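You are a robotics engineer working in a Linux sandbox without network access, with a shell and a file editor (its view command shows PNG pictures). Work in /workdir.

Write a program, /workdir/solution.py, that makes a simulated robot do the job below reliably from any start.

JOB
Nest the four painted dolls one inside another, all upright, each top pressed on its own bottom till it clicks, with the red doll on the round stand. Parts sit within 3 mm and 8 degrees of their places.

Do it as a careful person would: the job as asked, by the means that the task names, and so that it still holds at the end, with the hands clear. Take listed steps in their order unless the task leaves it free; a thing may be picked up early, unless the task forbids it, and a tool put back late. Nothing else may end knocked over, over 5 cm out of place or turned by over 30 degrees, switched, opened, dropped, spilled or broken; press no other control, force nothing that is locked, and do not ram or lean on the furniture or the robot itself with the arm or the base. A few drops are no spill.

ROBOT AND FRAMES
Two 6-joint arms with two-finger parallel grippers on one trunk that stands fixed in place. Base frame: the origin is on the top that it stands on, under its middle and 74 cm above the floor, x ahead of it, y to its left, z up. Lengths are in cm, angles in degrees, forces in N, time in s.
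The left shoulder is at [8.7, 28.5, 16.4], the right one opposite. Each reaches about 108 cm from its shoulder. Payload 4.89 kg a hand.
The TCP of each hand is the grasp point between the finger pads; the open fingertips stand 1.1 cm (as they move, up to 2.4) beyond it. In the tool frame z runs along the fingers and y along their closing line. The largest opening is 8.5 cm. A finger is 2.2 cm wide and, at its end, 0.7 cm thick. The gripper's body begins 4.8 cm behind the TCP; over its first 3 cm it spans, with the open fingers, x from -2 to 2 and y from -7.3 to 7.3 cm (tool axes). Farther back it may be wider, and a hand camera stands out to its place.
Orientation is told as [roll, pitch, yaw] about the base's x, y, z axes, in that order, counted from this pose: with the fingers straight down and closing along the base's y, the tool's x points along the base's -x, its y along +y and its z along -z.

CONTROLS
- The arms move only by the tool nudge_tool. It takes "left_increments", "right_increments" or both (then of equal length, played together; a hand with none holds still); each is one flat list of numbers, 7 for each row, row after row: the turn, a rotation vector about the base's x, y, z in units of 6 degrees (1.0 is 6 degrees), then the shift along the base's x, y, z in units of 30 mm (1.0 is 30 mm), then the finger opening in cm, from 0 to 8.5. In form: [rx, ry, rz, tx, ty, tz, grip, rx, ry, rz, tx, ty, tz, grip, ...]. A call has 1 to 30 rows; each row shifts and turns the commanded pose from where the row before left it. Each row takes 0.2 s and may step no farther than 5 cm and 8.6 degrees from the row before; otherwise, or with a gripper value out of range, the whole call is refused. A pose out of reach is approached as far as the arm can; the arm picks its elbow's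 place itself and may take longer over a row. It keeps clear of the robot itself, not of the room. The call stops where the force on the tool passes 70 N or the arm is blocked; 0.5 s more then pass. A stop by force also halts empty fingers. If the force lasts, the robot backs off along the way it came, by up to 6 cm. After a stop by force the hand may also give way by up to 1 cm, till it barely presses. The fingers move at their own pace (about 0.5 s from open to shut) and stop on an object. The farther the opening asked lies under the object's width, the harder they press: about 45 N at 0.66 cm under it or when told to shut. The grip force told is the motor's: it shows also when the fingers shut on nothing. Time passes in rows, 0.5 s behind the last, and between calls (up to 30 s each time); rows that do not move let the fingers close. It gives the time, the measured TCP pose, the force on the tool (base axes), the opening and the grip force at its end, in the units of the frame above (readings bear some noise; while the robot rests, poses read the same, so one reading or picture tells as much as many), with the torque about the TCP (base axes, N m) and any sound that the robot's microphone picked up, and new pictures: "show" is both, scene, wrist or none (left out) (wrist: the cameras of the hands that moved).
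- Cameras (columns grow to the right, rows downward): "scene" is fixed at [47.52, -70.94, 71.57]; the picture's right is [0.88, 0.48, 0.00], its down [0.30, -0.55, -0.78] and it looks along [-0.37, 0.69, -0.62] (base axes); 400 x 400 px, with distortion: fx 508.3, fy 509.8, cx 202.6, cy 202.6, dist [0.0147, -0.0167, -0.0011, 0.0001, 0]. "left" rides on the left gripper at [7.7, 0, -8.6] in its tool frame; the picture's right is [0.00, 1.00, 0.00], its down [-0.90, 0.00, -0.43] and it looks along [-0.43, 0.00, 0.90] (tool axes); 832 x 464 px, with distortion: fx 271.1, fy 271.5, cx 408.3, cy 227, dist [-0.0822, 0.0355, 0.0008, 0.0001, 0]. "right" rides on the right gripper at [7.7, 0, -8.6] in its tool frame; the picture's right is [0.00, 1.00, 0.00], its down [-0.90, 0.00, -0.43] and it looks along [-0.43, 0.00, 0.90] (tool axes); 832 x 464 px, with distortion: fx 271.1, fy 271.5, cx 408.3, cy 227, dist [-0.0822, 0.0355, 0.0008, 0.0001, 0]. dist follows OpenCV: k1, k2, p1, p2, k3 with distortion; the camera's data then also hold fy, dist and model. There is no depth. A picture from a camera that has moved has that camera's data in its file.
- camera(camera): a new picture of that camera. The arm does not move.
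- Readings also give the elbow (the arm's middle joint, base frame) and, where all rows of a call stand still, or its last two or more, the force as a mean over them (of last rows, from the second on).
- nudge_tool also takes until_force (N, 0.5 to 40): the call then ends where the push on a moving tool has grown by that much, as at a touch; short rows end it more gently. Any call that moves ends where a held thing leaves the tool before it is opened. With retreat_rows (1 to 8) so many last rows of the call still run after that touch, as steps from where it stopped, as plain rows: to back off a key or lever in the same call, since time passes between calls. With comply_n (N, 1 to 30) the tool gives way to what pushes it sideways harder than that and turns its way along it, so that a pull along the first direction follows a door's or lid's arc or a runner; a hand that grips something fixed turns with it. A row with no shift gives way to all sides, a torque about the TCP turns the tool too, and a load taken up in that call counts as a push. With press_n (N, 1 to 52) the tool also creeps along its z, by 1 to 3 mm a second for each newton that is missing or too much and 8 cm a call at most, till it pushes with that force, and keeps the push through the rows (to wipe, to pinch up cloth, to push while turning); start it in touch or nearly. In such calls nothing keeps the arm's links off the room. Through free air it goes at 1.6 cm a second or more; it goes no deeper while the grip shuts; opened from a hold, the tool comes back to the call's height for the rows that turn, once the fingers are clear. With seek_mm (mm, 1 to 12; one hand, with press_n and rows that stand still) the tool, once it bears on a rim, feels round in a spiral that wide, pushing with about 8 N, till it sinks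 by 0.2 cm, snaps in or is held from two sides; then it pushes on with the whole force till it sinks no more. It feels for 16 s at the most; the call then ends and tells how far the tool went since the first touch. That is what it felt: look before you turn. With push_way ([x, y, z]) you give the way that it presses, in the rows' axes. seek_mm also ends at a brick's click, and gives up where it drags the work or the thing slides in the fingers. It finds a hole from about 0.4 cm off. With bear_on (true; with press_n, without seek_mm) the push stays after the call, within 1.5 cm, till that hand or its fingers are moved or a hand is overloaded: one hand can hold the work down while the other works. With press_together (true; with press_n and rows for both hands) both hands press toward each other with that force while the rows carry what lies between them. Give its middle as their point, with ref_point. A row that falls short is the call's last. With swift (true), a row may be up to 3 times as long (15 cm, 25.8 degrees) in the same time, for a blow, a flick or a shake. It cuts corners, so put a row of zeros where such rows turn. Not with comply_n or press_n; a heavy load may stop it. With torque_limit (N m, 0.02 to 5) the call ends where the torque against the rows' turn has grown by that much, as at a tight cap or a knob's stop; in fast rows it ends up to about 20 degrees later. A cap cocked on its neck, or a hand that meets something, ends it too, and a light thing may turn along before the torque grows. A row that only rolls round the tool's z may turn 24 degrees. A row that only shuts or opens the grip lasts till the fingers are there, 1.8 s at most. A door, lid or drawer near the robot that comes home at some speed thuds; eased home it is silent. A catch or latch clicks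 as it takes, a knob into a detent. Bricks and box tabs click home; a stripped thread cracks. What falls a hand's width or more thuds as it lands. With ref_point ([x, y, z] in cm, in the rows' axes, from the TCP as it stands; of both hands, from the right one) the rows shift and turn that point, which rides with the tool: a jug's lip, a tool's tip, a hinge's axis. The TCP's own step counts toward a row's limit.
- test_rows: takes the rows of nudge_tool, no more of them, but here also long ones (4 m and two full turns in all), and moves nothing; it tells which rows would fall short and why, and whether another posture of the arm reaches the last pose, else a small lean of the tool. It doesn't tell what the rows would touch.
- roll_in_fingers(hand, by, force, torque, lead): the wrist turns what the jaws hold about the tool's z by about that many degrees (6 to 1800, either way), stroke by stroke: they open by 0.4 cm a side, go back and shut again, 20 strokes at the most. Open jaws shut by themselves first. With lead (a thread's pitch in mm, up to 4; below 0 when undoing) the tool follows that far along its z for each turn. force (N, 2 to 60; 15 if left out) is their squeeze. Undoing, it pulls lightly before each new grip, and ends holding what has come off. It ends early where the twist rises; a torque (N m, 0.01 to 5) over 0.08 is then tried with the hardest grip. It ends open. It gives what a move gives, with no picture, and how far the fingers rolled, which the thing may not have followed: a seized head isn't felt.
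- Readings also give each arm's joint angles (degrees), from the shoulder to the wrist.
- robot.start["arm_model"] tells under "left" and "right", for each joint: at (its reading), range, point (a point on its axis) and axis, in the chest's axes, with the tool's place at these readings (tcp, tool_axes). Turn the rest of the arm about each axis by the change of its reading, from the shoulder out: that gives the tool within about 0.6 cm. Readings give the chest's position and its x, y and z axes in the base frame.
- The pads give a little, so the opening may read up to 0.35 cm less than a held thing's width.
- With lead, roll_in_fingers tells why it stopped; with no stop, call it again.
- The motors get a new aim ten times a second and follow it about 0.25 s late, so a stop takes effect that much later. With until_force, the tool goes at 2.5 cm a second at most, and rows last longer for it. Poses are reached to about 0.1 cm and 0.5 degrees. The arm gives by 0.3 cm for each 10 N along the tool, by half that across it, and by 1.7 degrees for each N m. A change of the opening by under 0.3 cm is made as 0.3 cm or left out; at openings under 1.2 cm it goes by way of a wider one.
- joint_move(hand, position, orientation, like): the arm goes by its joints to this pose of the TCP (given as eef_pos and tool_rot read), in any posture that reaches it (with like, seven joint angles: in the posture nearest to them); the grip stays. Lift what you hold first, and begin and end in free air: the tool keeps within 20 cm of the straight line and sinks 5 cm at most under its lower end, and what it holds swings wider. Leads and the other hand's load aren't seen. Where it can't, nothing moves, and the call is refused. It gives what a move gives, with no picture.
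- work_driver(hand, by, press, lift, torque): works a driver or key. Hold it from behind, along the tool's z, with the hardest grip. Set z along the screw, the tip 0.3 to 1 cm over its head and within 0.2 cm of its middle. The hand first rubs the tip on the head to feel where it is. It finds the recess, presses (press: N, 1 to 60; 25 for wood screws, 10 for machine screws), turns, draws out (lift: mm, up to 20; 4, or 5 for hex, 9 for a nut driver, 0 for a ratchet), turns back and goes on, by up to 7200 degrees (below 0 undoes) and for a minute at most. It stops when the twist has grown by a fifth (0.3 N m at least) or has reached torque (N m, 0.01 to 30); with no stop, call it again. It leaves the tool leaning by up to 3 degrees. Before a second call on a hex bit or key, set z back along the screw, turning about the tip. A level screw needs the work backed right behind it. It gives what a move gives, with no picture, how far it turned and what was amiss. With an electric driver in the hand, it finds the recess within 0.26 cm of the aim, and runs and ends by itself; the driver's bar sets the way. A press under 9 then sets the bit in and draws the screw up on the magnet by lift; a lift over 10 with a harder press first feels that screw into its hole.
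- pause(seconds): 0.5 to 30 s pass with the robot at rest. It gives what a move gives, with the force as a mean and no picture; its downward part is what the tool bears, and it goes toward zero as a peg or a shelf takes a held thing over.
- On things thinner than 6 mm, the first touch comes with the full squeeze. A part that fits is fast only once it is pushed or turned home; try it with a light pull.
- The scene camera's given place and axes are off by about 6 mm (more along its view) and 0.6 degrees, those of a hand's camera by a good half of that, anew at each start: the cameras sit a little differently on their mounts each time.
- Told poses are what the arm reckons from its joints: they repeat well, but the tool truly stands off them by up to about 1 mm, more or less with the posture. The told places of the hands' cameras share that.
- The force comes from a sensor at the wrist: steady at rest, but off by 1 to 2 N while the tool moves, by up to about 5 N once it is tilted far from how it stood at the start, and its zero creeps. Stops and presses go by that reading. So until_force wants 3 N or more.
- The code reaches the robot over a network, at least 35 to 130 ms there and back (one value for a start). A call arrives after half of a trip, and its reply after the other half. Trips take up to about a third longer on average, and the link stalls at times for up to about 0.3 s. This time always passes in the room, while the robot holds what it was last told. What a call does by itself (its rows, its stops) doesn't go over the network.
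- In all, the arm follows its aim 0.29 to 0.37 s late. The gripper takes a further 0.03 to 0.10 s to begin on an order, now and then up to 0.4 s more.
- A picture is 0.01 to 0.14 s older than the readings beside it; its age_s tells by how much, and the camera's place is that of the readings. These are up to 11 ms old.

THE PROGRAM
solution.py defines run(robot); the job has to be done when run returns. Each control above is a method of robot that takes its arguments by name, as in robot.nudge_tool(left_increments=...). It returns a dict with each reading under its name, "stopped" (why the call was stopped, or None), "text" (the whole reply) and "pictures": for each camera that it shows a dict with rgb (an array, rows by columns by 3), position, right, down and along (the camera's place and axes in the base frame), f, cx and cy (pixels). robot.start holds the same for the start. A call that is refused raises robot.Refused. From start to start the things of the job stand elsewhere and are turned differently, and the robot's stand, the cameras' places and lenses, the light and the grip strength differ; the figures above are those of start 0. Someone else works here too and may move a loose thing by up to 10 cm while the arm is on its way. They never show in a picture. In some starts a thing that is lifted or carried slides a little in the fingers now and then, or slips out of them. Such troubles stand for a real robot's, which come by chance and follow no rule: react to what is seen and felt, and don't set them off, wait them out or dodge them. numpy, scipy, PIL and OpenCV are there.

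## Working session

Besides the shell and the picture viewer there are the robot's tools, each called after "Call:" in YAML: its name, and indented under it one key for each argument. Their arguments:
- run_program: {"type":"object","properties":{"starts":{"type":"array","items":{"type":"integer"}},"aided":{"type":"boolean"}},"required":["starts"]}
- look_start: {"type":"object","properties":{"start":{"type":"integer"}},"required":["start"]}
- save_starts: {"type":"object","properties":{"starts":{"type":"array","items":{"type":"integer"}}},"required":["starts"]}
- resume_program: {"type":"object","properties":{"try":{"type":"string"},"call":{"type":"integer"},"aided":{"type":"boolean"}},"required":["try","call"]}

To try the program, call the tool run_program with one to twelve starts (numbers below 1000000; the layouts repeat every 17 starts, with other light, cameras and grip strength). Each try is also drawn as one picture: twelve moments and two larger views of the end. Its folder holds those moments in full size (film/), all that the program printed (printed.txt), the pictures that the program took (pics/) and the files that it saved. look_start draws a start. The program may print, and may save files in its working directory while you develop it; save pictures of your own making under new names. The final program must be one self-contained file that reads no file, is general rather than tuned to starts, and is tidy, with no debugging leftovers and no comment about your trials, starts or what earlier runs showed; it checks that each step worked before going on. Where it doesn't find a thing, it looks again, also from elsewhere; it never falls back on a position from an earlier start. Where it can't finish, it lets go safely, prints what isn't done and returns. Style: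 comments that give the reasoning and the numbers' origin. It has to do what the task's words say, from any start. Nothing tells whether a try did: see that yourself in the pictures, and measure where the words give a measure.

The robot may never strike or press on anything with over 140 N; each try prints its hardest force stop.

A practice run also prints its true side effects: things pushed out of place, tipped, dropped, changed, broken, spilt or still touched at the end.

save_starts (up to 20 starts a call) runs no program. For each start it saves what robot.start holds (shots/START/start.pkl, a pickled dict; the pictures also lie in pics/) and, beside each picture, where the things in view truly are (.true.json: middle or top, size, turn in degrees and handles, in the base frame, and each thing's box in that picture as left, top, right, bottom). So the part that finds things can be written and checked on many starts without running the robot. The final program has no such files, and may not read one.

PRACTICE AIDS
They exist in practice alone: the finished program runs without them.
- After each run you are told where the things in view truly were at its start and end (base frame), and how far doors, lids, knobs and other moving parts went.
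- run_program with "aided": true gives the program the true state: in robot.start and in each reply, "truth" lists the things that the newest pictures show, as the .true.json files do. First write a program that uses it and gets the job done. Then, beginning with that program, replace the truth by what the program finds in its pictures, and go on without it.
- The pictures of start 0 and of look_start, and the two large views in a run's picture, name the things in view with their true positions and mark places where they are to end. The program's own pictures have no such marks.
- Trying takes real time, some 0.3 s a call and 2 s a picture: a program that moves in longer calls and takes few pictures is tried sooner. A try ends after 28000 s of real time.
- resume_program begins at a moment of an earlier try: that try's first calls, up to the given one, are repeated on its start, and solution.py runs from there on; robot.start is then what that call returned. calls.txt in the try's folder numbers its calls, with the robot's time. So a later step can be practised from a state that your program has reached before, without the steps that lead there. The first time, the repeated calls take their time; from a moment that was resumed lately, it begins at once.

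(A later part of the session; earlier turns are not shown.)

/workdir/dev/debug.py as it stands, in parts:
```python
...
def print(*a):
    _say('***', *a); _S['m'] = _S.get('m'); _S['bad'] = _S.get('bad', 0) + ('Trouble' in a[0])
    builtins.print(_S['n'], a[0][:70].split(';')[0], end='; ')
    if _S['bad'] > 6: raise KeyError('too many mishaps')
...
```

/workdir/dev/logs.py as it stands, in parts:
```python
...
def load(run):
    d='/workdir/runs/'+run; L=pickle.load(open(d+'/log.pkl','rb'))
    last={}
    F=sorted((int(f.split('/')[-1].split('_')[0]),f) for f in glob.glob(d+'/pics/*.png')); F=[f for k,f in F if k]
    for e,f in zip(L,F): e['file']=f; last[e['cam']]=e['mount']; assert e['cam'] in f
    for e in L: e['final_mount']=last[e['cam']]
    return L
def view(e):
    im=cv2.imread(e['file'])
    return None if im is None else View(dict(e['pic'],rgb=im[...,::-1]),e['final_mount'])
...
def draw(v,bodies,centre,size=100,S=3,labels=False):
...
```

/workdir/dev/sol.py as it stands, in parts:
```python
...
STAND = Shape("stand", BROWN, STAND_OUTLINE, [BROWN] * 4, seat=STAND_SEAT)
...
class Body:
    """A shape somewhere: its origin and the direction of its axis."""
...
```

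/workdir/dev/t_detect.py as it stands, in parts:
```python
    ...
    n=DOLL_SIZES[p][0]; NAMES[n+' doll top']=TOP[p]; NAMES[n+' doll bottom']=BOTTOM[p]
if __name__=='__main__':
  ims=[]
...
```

```bash
cd /workdir/dev; cat p2_arm.py
```

```text
# --------------------------------------------------------------------------
# The arms
# --------------------------------------------------------------------------

SIDES = {"left": 1, "right": -1}
FINGERS_DOWN = np.diag([-1.0, 1.0, -1.0])   # the tool's axes at angles 0, 0, 0
WIDEST = 8.5         # opening of the fingers
CAMERA_REACH = 7.7   # the camera stands this far out along the tool's x
ARM_OFFSET = 13.3    # the tool runs this far beside the plane of its arm
HUB = np.array([36.0, 0.0, 24.0])   # open air that both arms reach at any yaw
FAST, LADEN, SLOW = 4.5, 2.0, 0.3   # cm a row; a row may be 5 cm and lasts 0.2 s
TURN_STEP = 7.5      # degrees a row; 8.6 are allowed
TOUCH = 4.0          # the force sensor is off by up to 2 N in motion


class Mishap(Exception):
    """Something did not go as foreseen, so the table must be looked over."""


def unwrap(angle, near):
    return (angle - near + 180) % 360 - 180 + near


def heading(vector):
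    return float(np.degrees(np.arctan2(vector[1], vector[0])))


def fingertip(opening):
    """How far the fingertips stand beyond the TCP. They swing on links 5.7 cm
    long, from 2.4 cm when shut to 1.1 cm when open."""
    return np.sqrt(5.7 ** 2 - (opening / 2 - 0.63) ** 2) - 3.3


def hand_spheres(opening):
    """Spheres (x, y, z, radius) that fill the hand, in the tool's axes."""
    tip, half = fingertip(opening), opening / 2
    finger = [(half + 0.35, tip - 0.45, 0.45), (half + 0.45, tip - 1.4, 0.55),
              (half + 0.65, tip - 2.5, 0.7), (half + 1.1, tip - 3.7, 1.0),
              (half + 2.0, tip - 5.2, 1.2), (5.2 + 0.11 * opening, -6.5, 1.3)]
    fingers = [(x, side * y, z, radius) for y, z, radius in finger
               for side in (-1, 1) for x in (-0.7, 0.7)]
    palm = [(0, y, -6.8, 2.0) for y in (-3, 0, 3)]
    trunk = [(0, 0, z, 4.0) for z in (-11, -15, -19)] + [(0, 0, -24.2, 5.5)]
    camera = [(8.2, 0, -10, 3.0), (4.5, 0, -12, 2.5)]
    return np.array(fingers + palm + trunk + camera)


class Pose:
    """The TCP's position and the tool's roll, pitch and yaw. The yaw is not
    wrapped, since the wrist cannot turn on for ever."""

    def __init__(self, position, angles):
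        self.position = np.array(position, float)
        self.angles = np.array(angles, float)
        self.axes = (Rotation.from_euler("xyz", self.angles, degrees=True).as_matrix()
                     @ FINGERS_DOWN)

    def shifted(self, shift):
        return Pose(self.position + shift, self.angles)

    def at_height(self, height):
        return Pose((*self.position[:2], height), self.angles)

    def toward(self, goal, share):
        return Pose(self.position + share * (goal.position - self.position),
                    self.angles + share * (goal.angles - self.angles))

    def steps_to(self, goal, step, turn):
        count = int(np.ceil(max(np.linalg.norm(goal.position - self.position) / step,
                                np.linalg.norm(goal.angles - self.angles) / turn, 1)))
        return [self.toward(goal, (i + 1) / count) for i in range(count)]

    def to_tool(self, body):
        return body.moved(self.axes.T, -self.position @ self.axes)

    def to_base(self, body):
        return body.moved(self.axes, self.position)


def sample_path(path, step, turn):
    return [pose for a, b in zip(path, path[1:]) for pose in a.steps_to(b, step, turn)]


def gripping(body, pitch, yaw):
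    """The pose in which the fingers hold the body's grip ring."""
    grip = body.shape.grip
    across, _, along = Pose((0, 0, 0), (0, pitch, yaw)).axes.T
    # Whatever the angle, the pads (2.2 cm wide) must end short of the shoulders.
    depth = grip.depth * max(abs(along @ body.axis), 0.7)
    aside = across * (across @ body.axis) * max(0, 1.1 - grip.depth) * abs(across @ body.axis)
    tips = body.origin + body.axis * grip.height + along * depth + aside
    tips[2] = max(tips[2], body.lowest + 0.25 + 1.1 * abs(across[2]))
    return Pose(tips - along * fingertip(grip.width), (0, pitch, yaw))


def placing(load, goal, pitch, yaw):
    """The pose near this pitch and yaw that brings the load, a body in the
    tool's frame, to where the body goal is."""
    axes = Pose((0, 0, 0), (0, pitch, yaw)).axes
    axes = Rotation.align_vectors([goal.axis], [axes @ load.axis])[0].as_matrix() @ axes
    angles = Rotation.from_matrix(axes @ FINGERS_DOWN).as_euler("xyz", degrees=True)
    return Pose(goal.origin - axes @ load.origin, (*angles[:2], unwrap(angles[2], yaw)))


class Arm:
    """One arm with its hand and camera. load is what it holds, as a body in
    the tool's frame."""

    def __init__(self, robot, name):
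        self.robot, self.name, self.side = robot, name, SIDES[name]
        self.foot = np.array(robot.start["arm_model"][name]["point"][0], float)
        self.mount = np.zeros(6)
        self.opening, self.load, self.clicked = WIDEST, None, False
        self.pose = Pose((0, 0, 0), (0, 0, 0))
        self._read(robot.start)

    def _read(self, reply):
        roll, pitch, yaw = reply[f"{self.name}_tool_rot"]
        self.pose = Pose(reply[f"{self.name}_eef_pos"],
                         (roll, pitch, unwrap(yaw, self.pose.angles[2])))
        self.gap = reply[f"{self.name}_opening"]
        self.lift = reply[f"{self.name}_force"][2]
        self.clicked |= any(sound in str(reply.get("heard")) for sound in ("snap", "click"))
        if self.load and ("left the tool" in str(reply["stopped"])
                          or self.gap < self.load.shape.grip.width - 0.55):
            shape, self.load = self.load.shape, None
            raise Mishap(f"the {shape.name} slipped out of the fingers")

    @property
    def held(self):
        return self.pose.to_base(self.load)

    # Geometry

    def bearing(self, place):
        """The way that the arm points when its wrist is over this place."""
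        span = max(level_distance(place, self.foot), ARM_OFFSET)
        return (heading(np.asarray(place) - self.foot)
                + self.side * np.degrees(np.arcsin(ARM_OFFSET / span)))

    @property
    def parking(self):
        """High up and swung out to its own side by 80 degrees, which also
        turns the shoulder out of the other arm's way."""
        turn = Rotation.from_euler("z", self.side * 80, degrees=True)
        return Pose(self.foot + turn.apply([38, -self.side * ARM_OFFSET, 36]),
                    (0, 0, self.side * 80))

    def clearances(self, poses, obstacles, opening, load):
        """The least gap to each obstacle over these poses; the last number
        is the hand's gap to the table."""
        own = hand_spheres(opening)
        count = len(own)
        if load:
            skin = load.from_own(load.shape.spots[::6])
            own = np.vstack([own, np.column_stack([skin, np.zeros(len(skin))])])
        axes = np.array([pose.axes for pose in poses])
        places = np.array([pose.position for pose in poses])
        # The first wrist joint lies 10 cm from the last, 24.2 cm up the
        # tool, and swings down when the fingers point away from the foot.
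        wrist = places - 24.2 * axes[:, :, 2]
        turn = np.radians([self.bearing(place) for place in wrist])
        normal = np.column_stack([-np.sin(turn), np.cos(turn), 0 * turn])
        joint = wrist + 10 * unit(np.cross(normal, axes[:, :, 2]))
        joints = np.stack([joint + normal * self.side * k for k in (0, 7, ARM_OFFSET)], 1)
        points = np.concatenate(
            [joints, places[:, None] + own[:, :3] @ axes.transpose(0, 2, 1)], axis=1)
        radii = np.concatenate([[6.0] * 3, own[:, 3]])
        return np.array([(body.distance(points) - radii).min() for body in obstacles]
                        + [(points[..., 2] - radii)[:, :3 + count].min()])

    # Plain moves

    def _rows(self, poses):
        rows = []
        for a, b in zip([self.pose] + poses, poses):
            turn = Rotation.from_matrix(b.axes @ a.axes.T).as_rotvec(degrees=True)
            rows.append([*turn / 6, *(b.position - a.position) / 3, self.opening])
        return np.array(rows)

    def _play(self, rows, **options):
        """Plays rows, 30 a call, and tells why they were stopped, if so."""
        for first in range(0, len(rows), 30):
            flat = np.ravel(rows[first:first + 30]).tolist()
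            reply = self.robot.nudge_tool(**{f"{self.name}_increments": flat}, **options)
            self._read(reply)
            if reply["stopped"]:
                return reply["stopped"]
        return None

    def reaches(self, path):
        """Whether the arm can follow the path, as the robot reckons it."""
        corners = [self.pose]
        for pose in path:
            if len(corners[-1].steps_to(pose, 0.4, 2)) > 1:
                corners.append(pose)
        rows = self._rows(sample_path(corners + path[-1:], 100, 60))
        try:
            reply = self.robot.test_rows(**{f"{self.name}_increments": rows.ravel().tolist()})
        except self.robot.Refused:
            return False
        return not any("short" in key for key in reply)

    def move(self, goal, step=None):
        """A straight move that has to get there."""
        for _ in range(2):
            poses = self.pose.steps_to(goal, step or (LADEN if self.load else FAST), TURN_STEP)
            stopped = self._play(self._rows(poses))
            if stopped:
                raise Mishap(f"the {self.name} arm was stopped: {stopped}")
            self.pose = Pose(self.pose.position, (
                *self.pose.angles[:2], unwrap(self.pose.angles[2], goal.angles[2])))
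            if np.linalg.norm(self.pose.position - goal.position) < 0.5:
                return
        raise Mishap(f"the {self.name} arm fell short")

    def trim(self, goal):
        """Takes out the millimetre by which a move may miss."""
        for _ in range(3):
            if level_distance(self.pose.position, goal.position) > 0.05:
                self.move(goal)

    def feel(self, goal, step=LADEN):
        """A slow move that ends at a touch; tells whether it touched."""
        rows = self._rows(self.pose.steps_to(goal, step, TURN_STEP))
        return bool(self._play(rows, until_force=TOUCH))

    def nudge(self, shift):
        """One short row from the commanded pose, whatever the arm has given."""
        self._play([[0, 0, 0, *np.asarray(shift) / 3, self.opening]])

    def rise(self, height):
        self.move(self.pose.shifted(UP * height))

    def set_fingers(self, opening):
        self.opening = float(np.clip(opening, 0, WIDEST))
        self._play([[0] * 6 + [self.opening]])

    def wait(self, seconds):
        self._read(self.robot.pause(seconds=seconds))

    def look(self):
        self.wait(0.5)      # the arm rings for a moment after a move
        return View(self.robot.camera(camera=self.name)["pictures"][self.name], self.mount)

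    # Routes

    def within_turn(self, place, angles):
        """A pose at this place, with the yaw cut to what the wrist allows."""
        bearing = self.bearing(place)
        return Pose(place, (*angles[:2], np.clip(angles[2], bearing - 130, bearing + 130)))

    def lowest_path(self, corners, floor, obstacles, opening, load):
        """A path from the first pose to the last that passes the corners on
        the lowest level, from floor up, that keeps 2 cm from the obstacles
        (or as much as its two ends do). None if there is no such level."""
        start, goal = corners[0], corners[-1]
        needed = np.minimum(self.clearances([start, goal], obstacles, opening, load) - 0.1, 2.0)
        for height in floor + np.arange(0, 26, 2):
            path = [start] + [pose.at_height(height) for pose in corners] + [goal]
            if (self.clearances(sample_path(path, 2.0, 15), obstacles, opening, load)
                    > needed).all():
                return path
        return None

    def way_from_hub(self, goal, obstacles, opening, load):
        hub = self.within_turn(HUB, goal.angles)
        return (self.lowest_path([hub, goal], goal.position[2], obstacles, opening, load)
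                or [hub, goal.at_height(HUB[2]), goal])

    def way_to_hub(self, obstacles):
        return self.way_from_hub(self.pose, obstacles, self.gap, self.load)[-2::-1]

    def can_work(self, path, obstacles, opening, load=None):
        """Whether the arm gets from the hub through this path, with 0.8 cm of
        play at its top and its end for later corrections."""
        entry = self.way_from_hub(path[0], obstacles, opening, load)
        top = path[-1].at_height(max(pose.position[2] for pose in entry[-2:] + path))
        play = [pose.shifted(0.8 * np.array(way)) for pose in (path[-1], top)
                for way in ((1, 1, 0), (1, -1, -0.5), (-1, -1, 0), (-1, 1, 0.5))]
        return self.reaches(self.way_to_hub(obstacles) + entry + path[1:] + play)

    def follow(self, path):
        for pose in path:
            if pose is path[-1] or len(self.pose.steps_to(pose, 0.4, 2)) > 1:
                self.move(pose)

    def travel(self, goal, obstacles):
        """Goes to the goal on a short way that keeps clear of the obstacles.
        A load is carried round them rather than high over them."""
        start = self.pose
        floor = (min if self.load else max)(start.position[2], goal.position[2])
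        middle = start.toward(goal, 0.5)
        aside = unit(np.cross(goal.position - start.position + 1e-6, UP))
        detours = [[self.within_turn(place, middle.angles)]
                   for place in (middle.position + aside * k for k in (-8, 8, -16, 16))
                   if level_distance(place, HUB) < 16]
        paths = [self.lowest_path([start, *detour, goal], floor, obstacles, self.gap, self.load)
                 for detour in [[]] + detours]

        def effort(path):
            corners = np.array([pose.position for pose in path])
            return np.linalg.norm(np.diff(corners, axis=0), axis=1).sum() + 3 * corners[1, 2]

        paths = sorted(filter(None, paths), key=effort)
        paths.append(self.way_to_hub(obstacles)
                     + self.way_from_hub(goal, obstacles, self.gap, self.load))
        for path in paths:
            if self.reaches(path):
                return self.follow(path)
        raise Mishap(f"the {self.name} arm finds no way")
```

```bash
cd /workdir/dev; cat p3_job.py
```

```text
# --------------------------------------------------------------------------
# The job
# --------------------------------------------------------------------------

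# Each step joins a part to a target and so makes a new shape.
STEPS = [step for paint, inner in INNER.items() for step in (
    (DOLL[inner], BOTTOM[paint], FILLED[paint]), (TOP[paint], FILLED[paint], DOLL[paint]))]

# Places from which the cameras look straight down (at a pitch of 25 degrees)
# from about 41 cm: (x, y toward the arm's own side, yaw toward that side).
STATIONS = [(48, 16, 0), (24, 10, 0)]
MORE_STATIONS = [(66, 14, 0), (50, 44, 0), (18, -4, -60), (34, 22, -100)]
HARDEST_PUSH = 50.0             # push fits take up to 45 N
ROUNDS = 45                     # the job takes 7 when nothing goes wrong


class Moved(Exception):
    """A part is known to be somewhere else now, so the plan is void."""


def shapes_after(steps):
    """The loose things on the table once so many steps are done."""
    shapes = [DOLL[YELLOW], *TOP.values(), *BOTTOM.values()]
    for part, target, result in STEPS[:steps]:
        shapes = [s for s in shapes if s not in (part, target)] + [result]
    return shapes


def seated(shape, target, axis=UP):
    """The shape as it will rest on the target."""
    body = Body(shape, target.origin - axis * (1, 1, 0) * shape.height / 2, axis)
    body.origin[2] += target.shape.seat + shape.depth_below_origin(axis)
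    return body


class Job:
    def __init__(self, robot):
        self.arms = [Arm(robot, name) for name in SIDES]
        self.steps_done = 0
        self.parts = {}         # shape -> body, for all that is not in a hand
        self.stand = None
        self.overview = []      # the views of the last survey
        self.centred = False

    def bodies(self, *but):
        """All that is known to stand about, but for these shapes."""
        known = [*self.parts.values(), self.stand]
        return [body for body in known if body and body.shape not in but]

    def use(self, arm):
        """Makes this arm the working one and parks the other."""
        for other in self.arms:
            if other is not arm:
                self.park(other)
        self.arm = arm

    def park(self, arm):
        if level_distance(arm.pose.position, arm.parking.position) > 1:
            arm.travel(arm.parking, self.bodies())

    # Looking

    def views_from(self, arm, stations):
        """Yields a view from each of the stations that the arm reaches."""
        self.use(arm)
        for x, y, yaw in stations:
            try:
                arm.travel(Pose((x, y * arm.side, 30), (0, 25, yaw * arm.side)), self.bodies())
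            except Mishap:
                continue
            yield arm.look()

    def calibrate(self, arm):
        """Finds the stand, and by it how the camera sits on this hand. The
        stand cannot move, and views from opposite sides part the two."""
        views = []
        for view in self.views_from(arm, STATIONS + MORE_STATIONS):
            views.append(view)
            found = assign(candidates(STAND, views))
            if found and found[STAND][0] > 0.6:
                break
        else:
            raise Mishap("the stand is nowhere to be seen")
        stand = found[STAND][1]
        # All poses keep the fingertips above the tallest loose part (6.8 cm).
        for turn, height, back in ((100, 20, 2), (30, 13, 4), (-40, 22, 9), (-110, 13, 4)):
            pose = Pose(stand.origin + UP * height, (0, 0, arm.bearing(stand.origin) + turn))
            for pose in (pose.shifted(-back * pose.axes[:, 0]), pose):
                if arm.can_work([pose], [stand], arm.gap):
                    arm.travel(pose, [stand])
                    views.append(arm.look())
                    break
        views = [view for view in views if settle(stand, [view], 0.6)[1] > 0.5]
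        mount, stand, error = calibrate(views, stand)
        if len(views) < 3 or error > 0.6:
            raise Mishap(f"the {arm.name} camera's views of the stand disagree")
        arm.mount, self.stand = mount, stand

    def survey(self, fallen=True):
        """Looks the table over, and from more places until all is found."""
        views = []
        for stations in (STATIONS, MORE_STATIONS):
            for arm in sorted(self.arms, key=lambda arm: arm is not self.arm):
                views += self.views_from(arm, stations)
            self.overview = views
            missing = self.take_stock(views, fallen)
            if not missing:
                return
        raise Mishap("cannot find the " + " and the ".join(s.name for s in missing))

    def take_stock(self, views, fallen):
        """Decides how far the job has got and where its parts are. A mishap
        may have done a step or undone some. Gives the shapes not found."""
        options = range(min(self.steps_done + 1, len(STEPS)) + 1)
        entries = {shape: candidates(shape, views, self.stand, fallen)
                   for shape in {s for steps in options for s in shapes_after(steps)}}

        def reading(steps):
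            shapes = shapes_after(steps)
            found = assign([entry for shape in shapes for entry in entries[shape]])
            worth = sum(found[s][0] - 0.2 if s in found else -0.3 for s in shapes)
            return worth + 0.1 * (steps == self.steps_done), steps, found

        _, steps, found = max(map(reading, options), key=lambda r: r[0])
        self.parts = {shape: body for shape, (_, body) in found.items()}
        missing = [shape for shape in shapes_after(steps) if shape not in found]
        if not missing:
            self.steps_done = steps
        return missing

    def look(self):
        """A view from where the working hand is. Parts that have plainly
        left their places are looked for nearby."""
        view = self.arm.look()
        table = view.without(self.arm.held) if self.arm.load else view
        for shape, body in self.parts.items():
            if view.shows(view.project(body.middle), 20) and agreement(body, [table]) < -0.3:
                self.parts[shape] = self.search_near(body, table) or body
        return view

    def search_near(self, body, view):
        """Somebody may move a thing by up to 10 cm."""
        entries = [entry for entry in candidates(body.shape, [view], self.stand, body.tilt > 20)
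                   if level_distance(entry[1].middle, body.middle) < 12]
        found = assign(entries, self.bodies(body.shape, STAND))
        return found[body.shape][1] if found else None

    def locate(self, body, view):
        """Measures a body that rests on something, and notes its place."""
        others = self.bodies(body.shape, STAND)
        if self.arm.load:
            view = view.without(self.arm.held)
            others.append(self.arm.held)
        if body.shape is BARE:
            if any(other.distance(body.origin) < BARE.radius for other in self.bodies()):
                raise Moved
            return body
        lean = 5.0 if 1 < body.tilt < 179 else 0.0
        for _ in range(2):
            guess, score = settle(body, [view], 0.3, lean)
            fitted, share = measure(guess, view, lean=lean, others=others)
            if score > LEAST_MATCH and share > 0.4:
                if body.shape is not STAND:
                    self.parts[body.shape] = fitted
                return fitted
            body = self.search_near(body, view) or body
        raise Mishap(f"the {body.shape.name} is not where it was")

    def check_load(self, view):
        """Follows the load if it has slid in the fingers."""
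        arm = self.arm
        fitted, share = measure(arm.held, view, 0.5, 5.0, self.bodies(STAND))
        if np.linalg.norm(fitted.origin - arm.held.origin) > 0.3 and share > 0.6:
            arm.load = arm.pose.to_tool(fitted)
        if agreement(arm.held, [view]) < LEAST_MATCH:
            guess, _ = settle(arm.held, [view], 0.5, 15.0, 0.5)
            fitted, share = measure(guess, view, 0.5, 5.0, self.bodies(STAND))
            if agreement(fitted, [view]) < LEAST_MATCH:
                raise Mishap(f"the {fitted.shape.name} does not show in the fingers")
            arm.load = arm.pose.to_tool(fitted)

    # Planning

    @staticmethod
    def way_to_grip(body, pitch, yaw):
        """A pose to look from, with the fingertips well above the body, and
        the grip below it."""
        grip = gripping(body, pitch, yaw)
        return [grip.at_height(body.highest + 6.0), grip]

    @staticmethod
    def way_to_place(load, target, axis, pitch, yaw):
        """A pose with the camera over the target, one with the load over it,
        and the load's final pose."""
        final = placing(load, seated(load.shape, target, axis), pitch, yaw)
        hover = final.shifted(UP * (target.shape.height - target.shape.seat + 1.5))
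        back = CAMERA_REACH if target.shape is not BARE and not pitch else 0
        return [hover.shifted(-back * final.axes[:, 0] * (1, 1, 0)), hover, final]

    def best_yaw(self, way, yaws, near, obstacles, opening, load=None):
        """The yaw whose way has room, is reached, and is near a given one."""
        arm, ranked = self.arm, []
        for yaw in yaws:
            path = way(yaw)
            room = arm.clearances(sample_path(path[:1] + path, 1.5, 15), obstacles, opening, load)
            bearing = arm.bearing(path[-1].position)
            if room.min() > 0.1 and abs(yaw - bearing) < 165:
                ranked.append((abs(yaw - near) + 0.5 * abs(yaw - bearing)
                               - 200 * min(room[:-1].min(initial=9), 1.5), yaw, path))
        for _, yaw, path in sorted(ranked, key=lambda entry: entry[0]):
            if arm.can_work(path, obstacles, opening, load):
                return yaw
        return None

    def all_yaws(self, place):
        return self.arm.bearing(place) + np.arange(-150, 151, 20)

    def plan_grip(self, body, pitch):
        """A lying body is gripped across, an upright one from any side."""
        yaws = self.all_yaws(body.origin)
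        if 20 < body.tilt < 160:
            turns = (0, 180) if pitch == 0 else (0,)
            yaws = [unwrap(heading(body.axis) + turn, yaws.mean()) for turn in turns]
        return self.best_yaw(lambda yaw: self.way_to_grip(body, pitch, yaw), yaws,
                             self.arm.pose.angles[2], self.bodies(body.shape),
                             body.shape.grip.width + 2.0)

    def plan_place(self, load, target, axis, pitch, near):
        yaws = self.all_yaws(target.origin)
        if axis[2] < 0.5:
            yaws = [heading(axis)]
        beneath = [STAND] if target.lowest > 1 else []
        return self.best_yaw(lambda yaw: self.way_to_place(load, target, axis, pitch, yaw),
                             yaws, near, self.bodies(load.shape, target.shape, *beneath),
                             load.shape.grip.width + 1.5, load)

    def plan(self, body, target, pitches, axis=UP):
        """Picks an arm and parks the other. Gives the grip's pitch and yaw
        and the pitch for placing, or None if no arm can do it."""
        arms = sorted(self.arms, key=lambda arm: arm is not self.arm)
        for arm in arms:
            self.use(arm)
            for take, give in pitches:
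                yaw = self.plan_grip(body, take)
                if yaw is None:
                    continue
                load = gripping(body, take, yaw).to_tool(body)
                if self.plan_place(load, target, axis, give, yaw) is not None:
                    return take, yaw, give
        return None

    def free_spot(self, near, *but):
        """A bare piece of table in front, where either arm works well."""
        grid = np.array([(x, y, 0.0) for x in range(26, 50, 2) for y in range(-20, 21, 2)])
        room = np.min([body.distance(grid) for body in self.bodies(*but)], axis=0)
        cost = np.linalg.norm(grid - near, axis=1) - 10 * np.minimum(room, 8.0)
        for place in grid[np.argsort(cost)]:
            spot = Body(BARE, place)
            disc = spot.from_own(BARE.spots)
            if any((view.colours_at(view.project(disc)) == TABLE).mean() > 0.7
                   for view in self.overview):
                return spot
        raise Mishap("no bare spot on the table")

    # Handling

    def pick(self, shape, pitch, yaw):
        arm, body = self.arm, self.parts[shape]
        width = shape.grip.width

        def way_after_looking(allowed):
            nonlocal body, yaw
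            before, body = body, self.locate(body, self.look())
            if level_distance(before.middle, body.middle) > allowed:
                raise Moved
            if 20 < body.tilt < 160:
                yaw += (heading(body.axis) - yaw + 90) % 180 - 90
            return self.way_to_grip(body, pitch, yaw)

        arm.set_fingers(width + 2.0)
        arm.travel(self.way_to_grip(body, pitch, yaw)[0], self.bodies())
        above, grip = way_after_looking(1.5)
        arm.move(above)
        if arm.feel(grip):
            raise Mishap(f"the fingers met something beside the {shape.name}")
        arm.trim(way_after_looking(0.6)[1])
        arm.set_fingers(width + 0.3)    # so that the pads arrive gently
        arm.set_fingers(width - 0.7)    # the full squeeze
        if abs(arm.gap - width) > 0.45:
            raise Mishap(f"the fingers did not close on the {shape.name} as they should")
        body = self.locate(body, arm.look())
        arm.load = arm.pose.to_tool(body)
        del self.parts[shape]
        arm.rise(2.0)
        self.check_load(arm.look())

    def place(self, target, pitch, axis=UP):
        """Brings the load to rest on the target and lets go. Gives the
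        target as last measured."""
        arm = self.arm
        for _ in range(5):
            yaw = self.plan_place(arm.load, target, axis, pitch, arm.pose.angles[2])
            if yaw is None:
                raise Mishap(f"the {target.shape.name} is out of reach")
            arm.travel(self.way_to_place(arm.load, target, axis, pitch, yaw)[0], self.bodies())
            view = self.look()
            self.check_load(view)
            before, target = target, self.locate(target, view)
            if level_distance(before.origin, target.origin) > 1.5:
                continue
            _, hover, final = self.way_to_place(arm.load, target, axis, pitch, yaw)
            arm.move(hover)
            if target.shape.mouth:
                seen = self.locate(target, self.look())
                if level_distance(seen.origin, target.origin) > 0.3:
                    target = seen
                    continue
            if self.lower(target, final):
                self.release()
                return target
            arm.move(hover)
        raise Mishap(f"the {arm.load.shape.name} does not go home")

    def lower(self, target, final):
        """Lowers the load to its final pose, and presses a top home. Tells
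        whether it got there."""
        arm = self.arm
        is_top = target.shape in FILLED.values()
        arm.clicked = False
        arm.wait(0.5)
        weight = arm.lift
        # Stop for a last correction just before the load meets the lip.
        last = final.shifted(UP * (LIP_HEIGHT + 0.5 if is_top else
                                   target.shape.height - target.shape.seat + 0.5))
        arm.trim(final.at_height(arm.pose.position[2]))
        if arm.feel(last):
            return False
        arm.trim(last)
        touched = arm.feel(final.shifted(-UP * 0.8), SLOW)
        # A top that stays 0.5 cm high is on the lip's edge, not round it.
        if not touched or arm.pose.position[2] - final.position[2] > 0.45:
            return arm.clicked
        while is_top and not arm.clicked and arm.lift - weight < HARDEST_PUSH:
            if arm.pose.position[2] < final.position[2] - 1.5:
                break
            # 0.2 cm add about 4.5 N. The arm also gives sideways under them.
            drift = np.clip(final.position - arm.pose.position, -0.1, 0.1)
            arm.nudge((drift[0], drift[1], -0.2))
        for _ in range(12):
            if arm.lift - weight < 2.5:
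                break
            drift = np.clip(final.position - arm.pose.position, -0.1, 0.1)
            arm.nudge((drift[0], drift[1], np.clip(0.025 * (arm.lift - weight), 0.1, 0.3)))
        return arm.clicked or not is_top

    def release(self):
        arm = self.arm
        body, arm.load = arm.held, None
        arm.set_fingers(body.shape.grip.width + 1.5)
        arm.move(arm.pose.at_height(body.highest + 6.0))

    def carry(self, shape, target, pitches, axis=UP):
        """Takes a part to the target, if an arm can; gives the target then."""
        plan = self.plan(self.parts[shape], target, pitches, axis)
        if plan is None:
            return None
        self.pick(shape, *plan[:2])
        return self.place(target, plan[2], axis)

    def bring_forward(self, shape):
        """Stands a part upright on a bare spot in front."""
        body = self.parts[shape]
        spot = self.free_spot(body.middle, shape)
        if body.tilt < 20:
            # Near an arm's own foot only a leaning hand gets there.
            pitches = [(pitch, pitch) for pitch in (0, 25, 45, -25)]
        else:
            pitches = [(pitch, pitch - body.tilt) for pitch in body.tilt - np.array([42, 50, 34])]
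        if not self.carry(shape, spot, pitches):
            raise Mishap(f"no arm reaches the {shape.name}")
        self.locate(seated(shape, spot), self.look())

    def put_on_stand(self, shape):
        stand = self.carry(shape, self.stand, [(0, 0)])
        if not stand:
            return self.bring_forward(shape)
        view = self.look()
        body = self.locate(seated(shape, stand), view)
        self.centred = self.off_centre(body, view) < 0.15

    def off_centre(self, body, view):
        """Both are measured in one picture, so the camera's errors cancel."""
        stand, _ = measure(self.stand, view, others=self.bodies(STAND))
        return level_distance(body.origin, stand.origin)

    def join(self, part, target, result):
        reached = self.carry(part, self.parts[target], [(0, 0)])
        if not reached:
            # Whichever lies farther from the open middle is brought there.
            return self.bring_forward(max(
                (part, target), key=lambda s: level_distance(self.parts[s].origin, HUB)))
        del self.parts[target]
        view = self.look()
        body = self.locate(Body(result, reached.origin), view)
        self.steps_done += 1
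        if result.paint == RED:
            self.centred = self.off_centre(body, view) < 0.15

    def next_step(self):
        """Does one thing; tells whether there was anything left to do."""
        red = next(body for shape, body in self.parts.items()
                   if shape.paint == RED and shape is not TOP[RED])
        astray = [body for body in self.parts.values()
                  if body.tilt > 20 or (body is not red and body.lowest > 1)]
        if astray:
            self.bring_forward(astray[0].shape)
        elif not self.centred and self.steps_done in (4, 6):
            self.put_on_stand(red.shape)
        elif self.steps_done < len(STEPS):
            self.join(*STEPS[self.steps_done])
        else:
            return False
        return True

    def free_hand(self):
        """Sets down what is held and lifts the hand clear."""
        arm = self.arm
        if arm.load:
            arm.move(arm.pose.at_height(max(arm.pose.position[2], arm.pose.position[2] + 3)))
            body = arm.held
            spot = self.free_spot(body.middle)
            self.place(spot, arm.pose.angles[1])
            self.parts[body.shape] = seated(body.shape, spot)
        if arm.pose.position[2] < 16:
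            arm.set_fingers(max(arm.opening, arm.gap + 1.5 * (arm.opening == 0)))
            arm.move(arm.pose.at_height(18))

    def work(self):
        """Works until the job is done or the rounds are used up; gives the
        last trouble in that case."""
        calibrated, surveyed, trouble = [], False, None
        for _ in range(ROUNDS):
            try:
                self.free_hand()
                for arm in self.arms:
                    if arm not in calibrated:
                        self.calibrate(arm)
                        calibrated.append(arm)
                if not surveyed:
                    self.survey(fallen=trouble is not None)
                    surveyed = True
                if not self.next_step():
                    return None
            except Moved:
                print("A part has moved; planning anew.")
            except Mishap as mishap:
                print(f"Trouble: {mishap}; looking the table over.")
                surveyed, trouble = False, mishap
        return trouble or "the parts keep moving"


def run(robot):
    job = Job(robot)
    trouble = job.work()
    for arm in job.arms:
        job.park(arm)
    print(f"Not done: {trouble}." if trouble else "The dolls are nested and on the stand.")
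```

```bash
cd /workdir/dev; cat debug.py logs.py build.sh; ls /workdir /workdir/dev; ls /workdir/runs 2>/dev/null | tail -50
```

```text
# ======== debugging wrapper (not part of the final program) ========
import pickle, time, traceback
np.set_printoptions(precision=2, suppress=True, linewidth=200)
_LOG = []; _S = {'truth': {}, 'n': 0, 'clock': 0, 'pic': 0}
def _true_name(shape):
    n = DOLL_SIZES[shape.paint][0] if shape.paint in DOLL_SIZES else None
    if shape.paint == YELLOW: return 'little yellow doll'
    return n and n + (' doll top' if shape in TOP.values() else ' doll bottom')
def _err(body):
    t = _S['truth'].get(_true_name(body.shape))
    if not t: return ''
    h = body.shape.height if (body.shape in TOP.values() or body.shape.paint == YELLOW) else BOTTOM[body.shape.paint].height
    return f"err {body.origin + body.axis * h / 2 - t['centre']} ttilt {t.get('tilt')}"
import builtins
def _say(*a):
    with open('debug.txt', 'a') as f: builtins.print(f"[{_S['n']} {_S['clock']:.0f}s]", *a, file=f)
def print(*a):
    _say('***', *a); _S['m'] = _S.get('m'); _S['bad'] = _S.get('bad', 0) + ('Trouble' in a[0])
    builtins.print(_S['n'], a[0][:70].split(';')[0], end='; ')
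    if _S['bad'] > 6: raise KeyError('too many mishaps')
class _Robot:
    def __init__(s, r): s.r = r; s.start = r.start; s.Refused = r.Refused; s.tests = 0
    def __getattr__(s, name):
        def call(**k):
            _S['n'] += 1
            o = getattr(s.r, name)(**k)
            _S['clock'] = o.get('clock', _S['clock'])
            if name == 'test_rows':
                s.tests += 1
                with open('tests.txt', 'a') as f: builtins.print(_S['n'], o['text'][:200].replace('\n', ' '), file=f)
            if name == 'camera':
                _S['truth'] = {t['name']: t for t in o.get('truth', [])}; _S['pic'] = _S['n']
                j = _S['job']; a = [x for x in j.arms if x.name == k['camera']]
                _LOG.append(dict(n=_S['n'], cam=k['camera'], pic={x: y for x, y in o['pictures'][k['camera']].items() if x != 'rgb'}, truth=_S['truth'],
                                 mount=a[0].mount if a else None, pose=(a[0].pose.position, a[0].pose.angles) if a else None, gap=a[0].gap if a else None,
                                 load=(a[0].load.shape.name, a[0].load.origin, a[0].load.axis) if a and a[0].load else None, notes=[],
                                 parts=[(b.shape.name, b.origin, b.axis) for b in j.bodies()]))
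            if o.get('heard') or (o.get('stopped') and 'as much as was asked' not in o['stopped']):
                h = _S['job'].arm.name
                _say('  heard', o.get('heard'), 'stopped', str(o.get('stopped'))[:110], o.get(h + '_eef_pos'), o.get(h + '_force'))
            return o
        return call
def _wrap(cls, name, before=None, after=None):
    if not hasattr(cls, name): return
    f = getattr(cls, name)
    def g(self, *a, **k):
        if before: before(self, *a, **k)
        r = f(self, *a, **k)
        if after: after(self, r, *a, **k)
        return r
    setattr(cls, name, g)
_measure = measure
def measure(body, view, *a, **k):
    b, q = _measure(body, view, *a, **k); _S['m'] = (b, q)
    if _LOG: _LOG[-1]['notes'].append((b.shape.name, b.origin, b.axis, q))
    return b, q
_wrap(Job, 'calibrate', after=lambda s, r, arm: _say('calibrated', arm.name, arm.mount[:3], np.degrees(arm.mount[3:]), s.stand.origin))
_wrap(Job, 'take_stock', after=lambda s, r, views, *a: _say('stock', s.steps_done, 'missing', [x.name for x in r], [(b.shape.name, b.middle.round(1).tolist(), round(b.tilt), round(agreement(b, views), 2)) for b in s.parts.values()]))
_wrap(Job, 'locate', after=lambda s, r, *a, **k: _say('  locate', r.shape.name, r.origin, f'tilt {r.tilt:.0f} q {_S["m"][1]:.2f}', _err(r)))
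_wrap(Job, 'check_load', after=lambda s, r, *a: _say('  load', s.arm.held.origin, f'tilt {s.arm.held.tilt:.0f} gap {s.arm.gap}', _err(s.arm.held), '| fit', _S['m'][0].origin - s.arm.held.origin, f'tilt {_S["m"][0].tilt:.0f} q {_S["m"][1]:.2f}'))
_wrap(Job, 'plan', after=lambda s, r, body, target, *a: _say('PLAN', body.shape.name, '->', target.shape.name, target.origin, s.arm.name, r and np.round(r), 'tests', s.arm.robot.tests))
_wrap(Job, 'lower', after=lambda s, r, target, final: _say('  lower', r, 'off', s.arm.pose.position - final.position, 'clicked', s.arm.clicked, 'gap', s.arm.gap))
_wrap(Job, 'off_centre', after=lambda s, r, *a: _say('  off centre', round(r, 3)))
_wrap(Job, '__init__', after=lambda s, r, *a: _S.update(job=s))
_run = run
def run(robot):
    t = time.process_time(); t1 = time.time()
    try: _run(_Robot(robot))
    except Exception as x: _say(traceback.format_exc()); builtins.print('EXC', repr(x))
    _say('wall', round(time.time() - t1)); _say('end; cpu', round(time.process_time() - t), 'pictures', len(_LOG))
    pickle.dump(_LOG, open('log.pkl', 'wb'))
import pickle,glob,cv2,numpy as np,importlib,sol
from sol import *
np.set_printoptions(precision=2,suppress=True,linewidth=220)
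SH={s.name:s for d in (DOLL,TOP,BOTTOM,FILLED) for s in d.values()}; SH['stand']=STAND
PAL=np.array([(128,128,128),(0,0,0),(0,255,255),(0,255,0),(255,0,0),(0,0,255),(200,230,255),(120,0,120),(30,90,170),(60,60,60),(255,255,255)],np.uint8)
def load(run):
    d='/workdir/runs/'+run; L=pickle.load(open(d+'/log.pkl','rb'))
    last={}
    F=sorted((int(f.split('/')[-1].split('_')[0]),f) for f in glob.glob(d+'/pics/*.png')); F=[f for k,f in F if k]
    for e,f in zip(L,F): e['file']=f; last[e['cam']]=e['mount']; assert e['cam'] in f
    for e in L: e['final_mount']=last[e['cam']]
    return L
def view(e):
    im=cv2.imread(e['file'])
    return None if im is None else View(dict(e['pic'],rgb=im[...,::-1]),e['final_mount'])
def tname(s):
    if s.paint==YELLOW: return 'little yellow doll'
    return DOLL_SIZES[s.paint][0]+(' doll top' if s in TOP.values() else ' doll bottom')
def theight(s): return s.height if (s in TOP.values() or s.paint==YELLOW) else BOTTOM[s.paint].height
def draw(v,bodies,centre,size=100,S=3,labels=False):
    im=PAL[v.colours] if labels else v.rgb[...,::-1].astype(np.uint8).copy(); p=v.project(np.array(centre,float))
    p=np.clip(p,0,[831,463])
    im=cv2.resize(cv2.getRectSubPix(im,(size,size),tuple(map(float,p))),None,fx=S,fy=S,interpolation=0 if labels else cv2.INTER_CUBIC)
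    for b,col in zip(bodies,[(255,0,255),(255,255,0),(0,0,255)]*3):
        for q in v.project(b.from_own(b.shape.contour(b.to_own(v.eye))[0])):
            if np.abs(q).max()<2000: cv2.circle(im,tuple(((q-p+size/2)*S).astype(int)),0,col)
    return im
#!/bin/bash
cd /workdir/dev
cat p1_vision.py p2_arm.py p3_job.py > sol.py
if [ "$1" = debug ]; then cat sol.py debug.py > ../solution.py; else cp sol.py ../solution.py; fi
python3 -c "import ast;ast.parse(open('/workdir/solution.py').read())" && wc -l ../solution.py
/workdir:
dev
pics
runs
shots
solution.py
start0

/workdir/dev:
base.py
build.sh
chroma.py
debug.py
exp_slide.py
fit.pkl
fitprof.py
geo.py
logs.py
mont.py
p1_vision.py
p2_arm.py
p3_job.py
sol.py
t_cal.py
t_cal2.py
t_crops.py
t_detect.py
t_fit.py
t_hand.py
t_log.py
t_slides.py
002_start9
003_start1
004_start1
005_start16
006_start0
007_start0
008_start0
008_start2
008_start20
008_start21
008_start22
008_start23
008_start25
008_start27
008_start28
008_start29
008_start30
008_start7
009_start16
009_start2
010_start0
010_start1
010_start10
010_start11
010_start12
010_start3
010_start4
010_start5
010_start6
010_start7
010_start8
010_start9
011_start0
012_start1
013_start10
013_start3
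013_start4
013_start6
```

```bash
cd /workdir/dev; ./build.sh debug; cat > t_sets.py <<'E'
from logs import *
import sys,glob,os
# group survey pictures into sets
def sets(run):
    L=load(run); out=[]; cur=[]
    for e in L:
        if e['pose'] is not None and abs(e['pose'][1][1]-25)<1 and abs(e['pose'][0][2]-30)<1: cur.append(e)
        else:
            if len(cur)>=2: out.append(cur)
            cur=[]
    if len(cur)>=2: out.append(cur)
    return out
if __name__=='__main__':
  for d in sorted(glob.glob('/workdir/runs/01[03]_*')):
    r=os.path.basename(d)
    if not os.path.exists(d+'/log.pkl'): print(r,'nolog'); continue
    S=sets(r)
    print(r,[len(s) for s in S])
    s=S[-1]; T={}
    for e in s: T.update(e['truth'])
    print('   ',[(k.replace(' doll',''),np.round(t['centre'],1).tolist(),t.get('tilt')) for k,t in T.items() if 'doll' in k and t.get('tilt')])
E
python3 t_sets.py; python3 - <<'E'
import sys; sys.path.insert(0,'/workdir/dev')
from logs import *
L=load('013_start4'); print(L[-1]['truth'])
E
```

```text
1493 ../solution.py
010_start0 []
{'red doll bottom': {'name': 'red doll bottom', 'centre': [13.4, -15.6, 2.7], 'size': [5.8, 5.8, 5.5], 'yaw': -62.0, 'tilt': 0, 'foot_top_z': [0.0, 5.5]}, 'blue doll bottom': {'name': 'blue doll bottom', 'centre': [32.8, 36.8, 2.2], 'size': [4.6, 4.6, 4.4], 'yaw': -170.0, 'tilt': 0, 'foot_top_z': [0.0, 4.4]}, 'green doll bottom': {'name': 'green doll bottom', 'centre': [24.1, 18.7, 1.6], 'size': [3.3, 3.3, 3.3], 'yaw': -172.0, 'tilt': 0, 'foot_top_z': [0.0, 3.3]}, 'little yellow doll': {'name': 'little yellow doll', 'centre': [44.2, -12.5, 1.0], 'size': [2.1, 2.1, 4.0], 'yaw': 156.0, 'tilt': 93, 'foot_top_z': [-0.5, 2.6]}, 'green doll top': {'name': 'green doll top', 'centre': [42.9, 2.0, 1.9], 'size': [3.3, 3.3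, 3.8], 'yaw': -146.0, 'tilt': 0, 'foot_top_z': [0.0, 3.8]}, 'blue doll top': {'name': 'blue doll top', 'centre': [36.3, -5.3, 2.7], 'size': [4.6, 4.6, 5.3], 'yaw': -112.0, 'tilt': 0, 'foot_top_z': [0.0, 5.3]}, 'red doll top': {'name': 'red doll top', 'centre': [35.9, 26.6, 3.4], 'size': [5.8, 5.8, 6.8], 'yaw': 172.0, 'tilt': 0, 'foot_top_z': [0.0, 6.8]}, 'paint pot': {'name': 'paint pot', 'centre': [38.9, 74.2, 2.6], 'size': [4.8, 4.8, 5.2], 'yaw': 45.0, 'tilt': 0, 'foot_top_z': [0.0, 5.2]}, 'paint brush': {'name': 'paint brush', 'centre': [28.3, 65.1, 0.6], 'size': [1.1, 19.0, 1.2], 'yaw': 120.0, 'tilt': 0, 'foot_top_z': [0.0, 1.2]}}Traceback (most recent call last):
  File "/workdir/dev/t_sets.py", line 19, in <module>
    s=S[-1]; T={}
      ~^^^^
IndexError: list index out of range
```

```bash
cd /workdir/dev; sed -i 's/    s=S\[-1\]; T={}/    if not S: continue\n    s=S[-1]; T={}/' t_sets.py; python3 t_sets.py
```

```text
010_start0 []
010_start1 [4, 4]
    []
010_start10 [4, 4, 4, 8, 20, 8, 4, 4, 4, 8, 4, 12, 4, 12, 4, 4, 12, 20, 4, 16, 4, 4, 4, 4]
    [('green top', [51.2, 24.8, 1.3], 103)]
010_start11 [4]
    []
010_start12 [4]
    []
010_start3 [4, 4, 4, 28, 4, 4, 16, 16, 16, 4, 16, 4, 4, 19, 4, 28, 4, 40, 16, 40, 4, 4, 4, 4, 20, 4]
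    [('little yellow', [32.6, -12.5, 1.0], 93)]
010_start4 [4, 4, 4, 4]
    []
010_start5 [4, 4]
    []
010_start6 [4, 4, 8, 4, 8, 4, 4, 4, 4, 4, 4, 8, 4, 4, 4, 4, 4, 4, 4, 4, 8, 8, 12, 4, 4, 12, 12]
    [('little yellow', [25.4, 9.7, 1.0], 93)]
010_start7 [4, 52, 16, 4, 12, 20, 16, 48, 4]
    []
010_start8 [4]
    []
010_start9 [4]
    []
013_start10 [4, 4]
    [('blue bottom', [45.8, 19.3, 2.2], 85)]
013_start3 [4]
    []
013_start4 [4, 4]
    [('little yellow', [44.2, -12.5, 1.0], 93)]
013_start6 [4, 4]
    [('blue bottom', [42.2, -2.8, 2.2], 85)]
```

```bash
cd /workdir/dev; cat > t_stock.py <<'E'
from logs import *
from t_sets import sets
import sys,glob,os,time
def cases():
    out=[]
    for d in sorted(glob.glob('/workdir/runs/01[03]_*')):
        r=os.path.basename(d)
        if not os.path.exists(d+'/log.pkl'): continue
        seen=set()
        for s in sets(r):
            s4=[e for e in s if (round(e['pose'][0][0]),abs(round(e['pose'][0][1]))) in ((48,16),(24,10))][:4]
            if len(s4)<4 or any(e['final_mount'] is None for e in s4): continue
            T={}
            for e in s: T.update(e['truth'])
            key=tuple(sorted((k,tuple(np.round(np.array(t['centre'])/3)),round(t.get('tilt',0)/30)) for k,t in T.items() if 'doll' in k))
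            if key in seen: continue
            seen.add(key)
            st=[p for p in s4[-1]['parts'] if p[0]=='stand']
            out.append(dict(run=r,n=s4[0]['n'],E=s4,T=T,stand=Body(STAND,st[0][1]) if st else None))
    return out
if __name__=='__main__':
    C=cases()
    for c in C:
        print(c['run'],c['n'],[(k.replace(' doll','').replace('little ',''),np.round(t['centre'],1).tolist(),t.get('tilt')) for k,t in c['T'].items() if 'doll' in k and (t.get('tilt') or t['foot_top_z'][0]>0.1)], len([k for k in c['T'] if 'doll' in k]))
E
python3 t_stock.py
```

```text
010_start1 75 [] 7
010_start1 232 [('green bottom', [22.8, 13.1, 2.0], 0), ('yellow', [22.8, 13.1, 2.8], 0), ('green top', [22.8, 13.1, 5.1], 0)] 7
010_start10 74 [] 7
010_start10 166 [('yellow', [41.9, 2.3, 2.4], 0), ('green top', [51.2, 24.8, 1.3], 103)] 7
010_start11 75 [] 7
010_start12 74 [] 7
010_start3 75 [] 7
010_start3 149 [('yellow', [32.6, -12.5, 1.0], 93)] 7
010_start4 74 [] 7
010_start4 306 [('green bottom', [32.8, 36.6, 2.0], 0), ('yellow', [32.8, 36.6, 2.8], 0), ('green top', [32.8, 36.6, 5.1], 0), ('blue top', [32.8, 36.7, 6.5], 0)] 7
010_start4 553 [('red bottom', [32.4, 10.3, 4.3], 0), ('green bottom', [46.1, 19.9, 2.0], 0), ('yellow', [46.1, 19.9, 2.8], 0), ('green top', [46.1, 19.9, 5.1], 0), ('blue top', [46.1, 20.0, 6.5], 0)] 7
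010_start4 1075 [('red bottom', [32.4, 10.3, 4.3], 0), ('green bottom', [45.9, 18.0, 2.0], 0), ('yellow', [45.9, 18.1, 2.8], 0), ('green top', [45.9, 18.0, 5.1], 0), ('blue top', [46.0, 18.0, 6.5], 0)] 7
010_start5 74 [] 7
010_start5 522 [] 7
010_start6 75 [] 7
010_start6 151 [] 7
010_start6 247 [('yellow', [25.4, 9.7, 1.0], 93)] 7
010_start7 74 [] 7
010_start7 275 [('yellow', [15.8, -6.5, 2.4], 0)] 7
010_start8 74 [] 7
010_start9 75 [] 7
013_start10 74 [] 7
013_start10 331 [('blue bottom', [45.8, 19.3, 2.2], 85)] 7
013_start3 75 [] 7
013_start4 74 [] 7
013_start4 346 [('yellow', [44.2, -12.5, 1.0], 93)] 7
013_start6 80 [] 7
013_start6 397 [('blue bottom', [42.2, -2.8, 2.2], 85)] 7
```

```bash
cd /workdir/dev; cat > t_view.py <<'E'
from t_stock import *
C={(c['run'],c['n']):c for c in cases()}
want=[(('010_start10',166),'green doll bottom'),(('010_start7',275),'green doll bottom'),(('010_start10',166),'green doll top'),(('010_start3',149),'little yellow doll'),(('010_start6',247),'little yellow doll'),(('013_start10',331),'blue doll bottom'),(('013_start6',397),'blue doll bottom')]
rows=[]
for k,n in want:
    c=C[k]; row=[]
    for e in c['E']:
        v=view(e); ctr=c['T'][n]['centre']
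        row.append(draw(v,[],ctr,size=50,S=3)); row.append(draw(v,[],ctr,size=50,S=3,labels=True))
    rows.append(np.hstack(row))
cv2.imwrite('/workdir/pics/v1.png',np.vstack(rows))
E
python3 t_view.py
```

```text
(no output)
```

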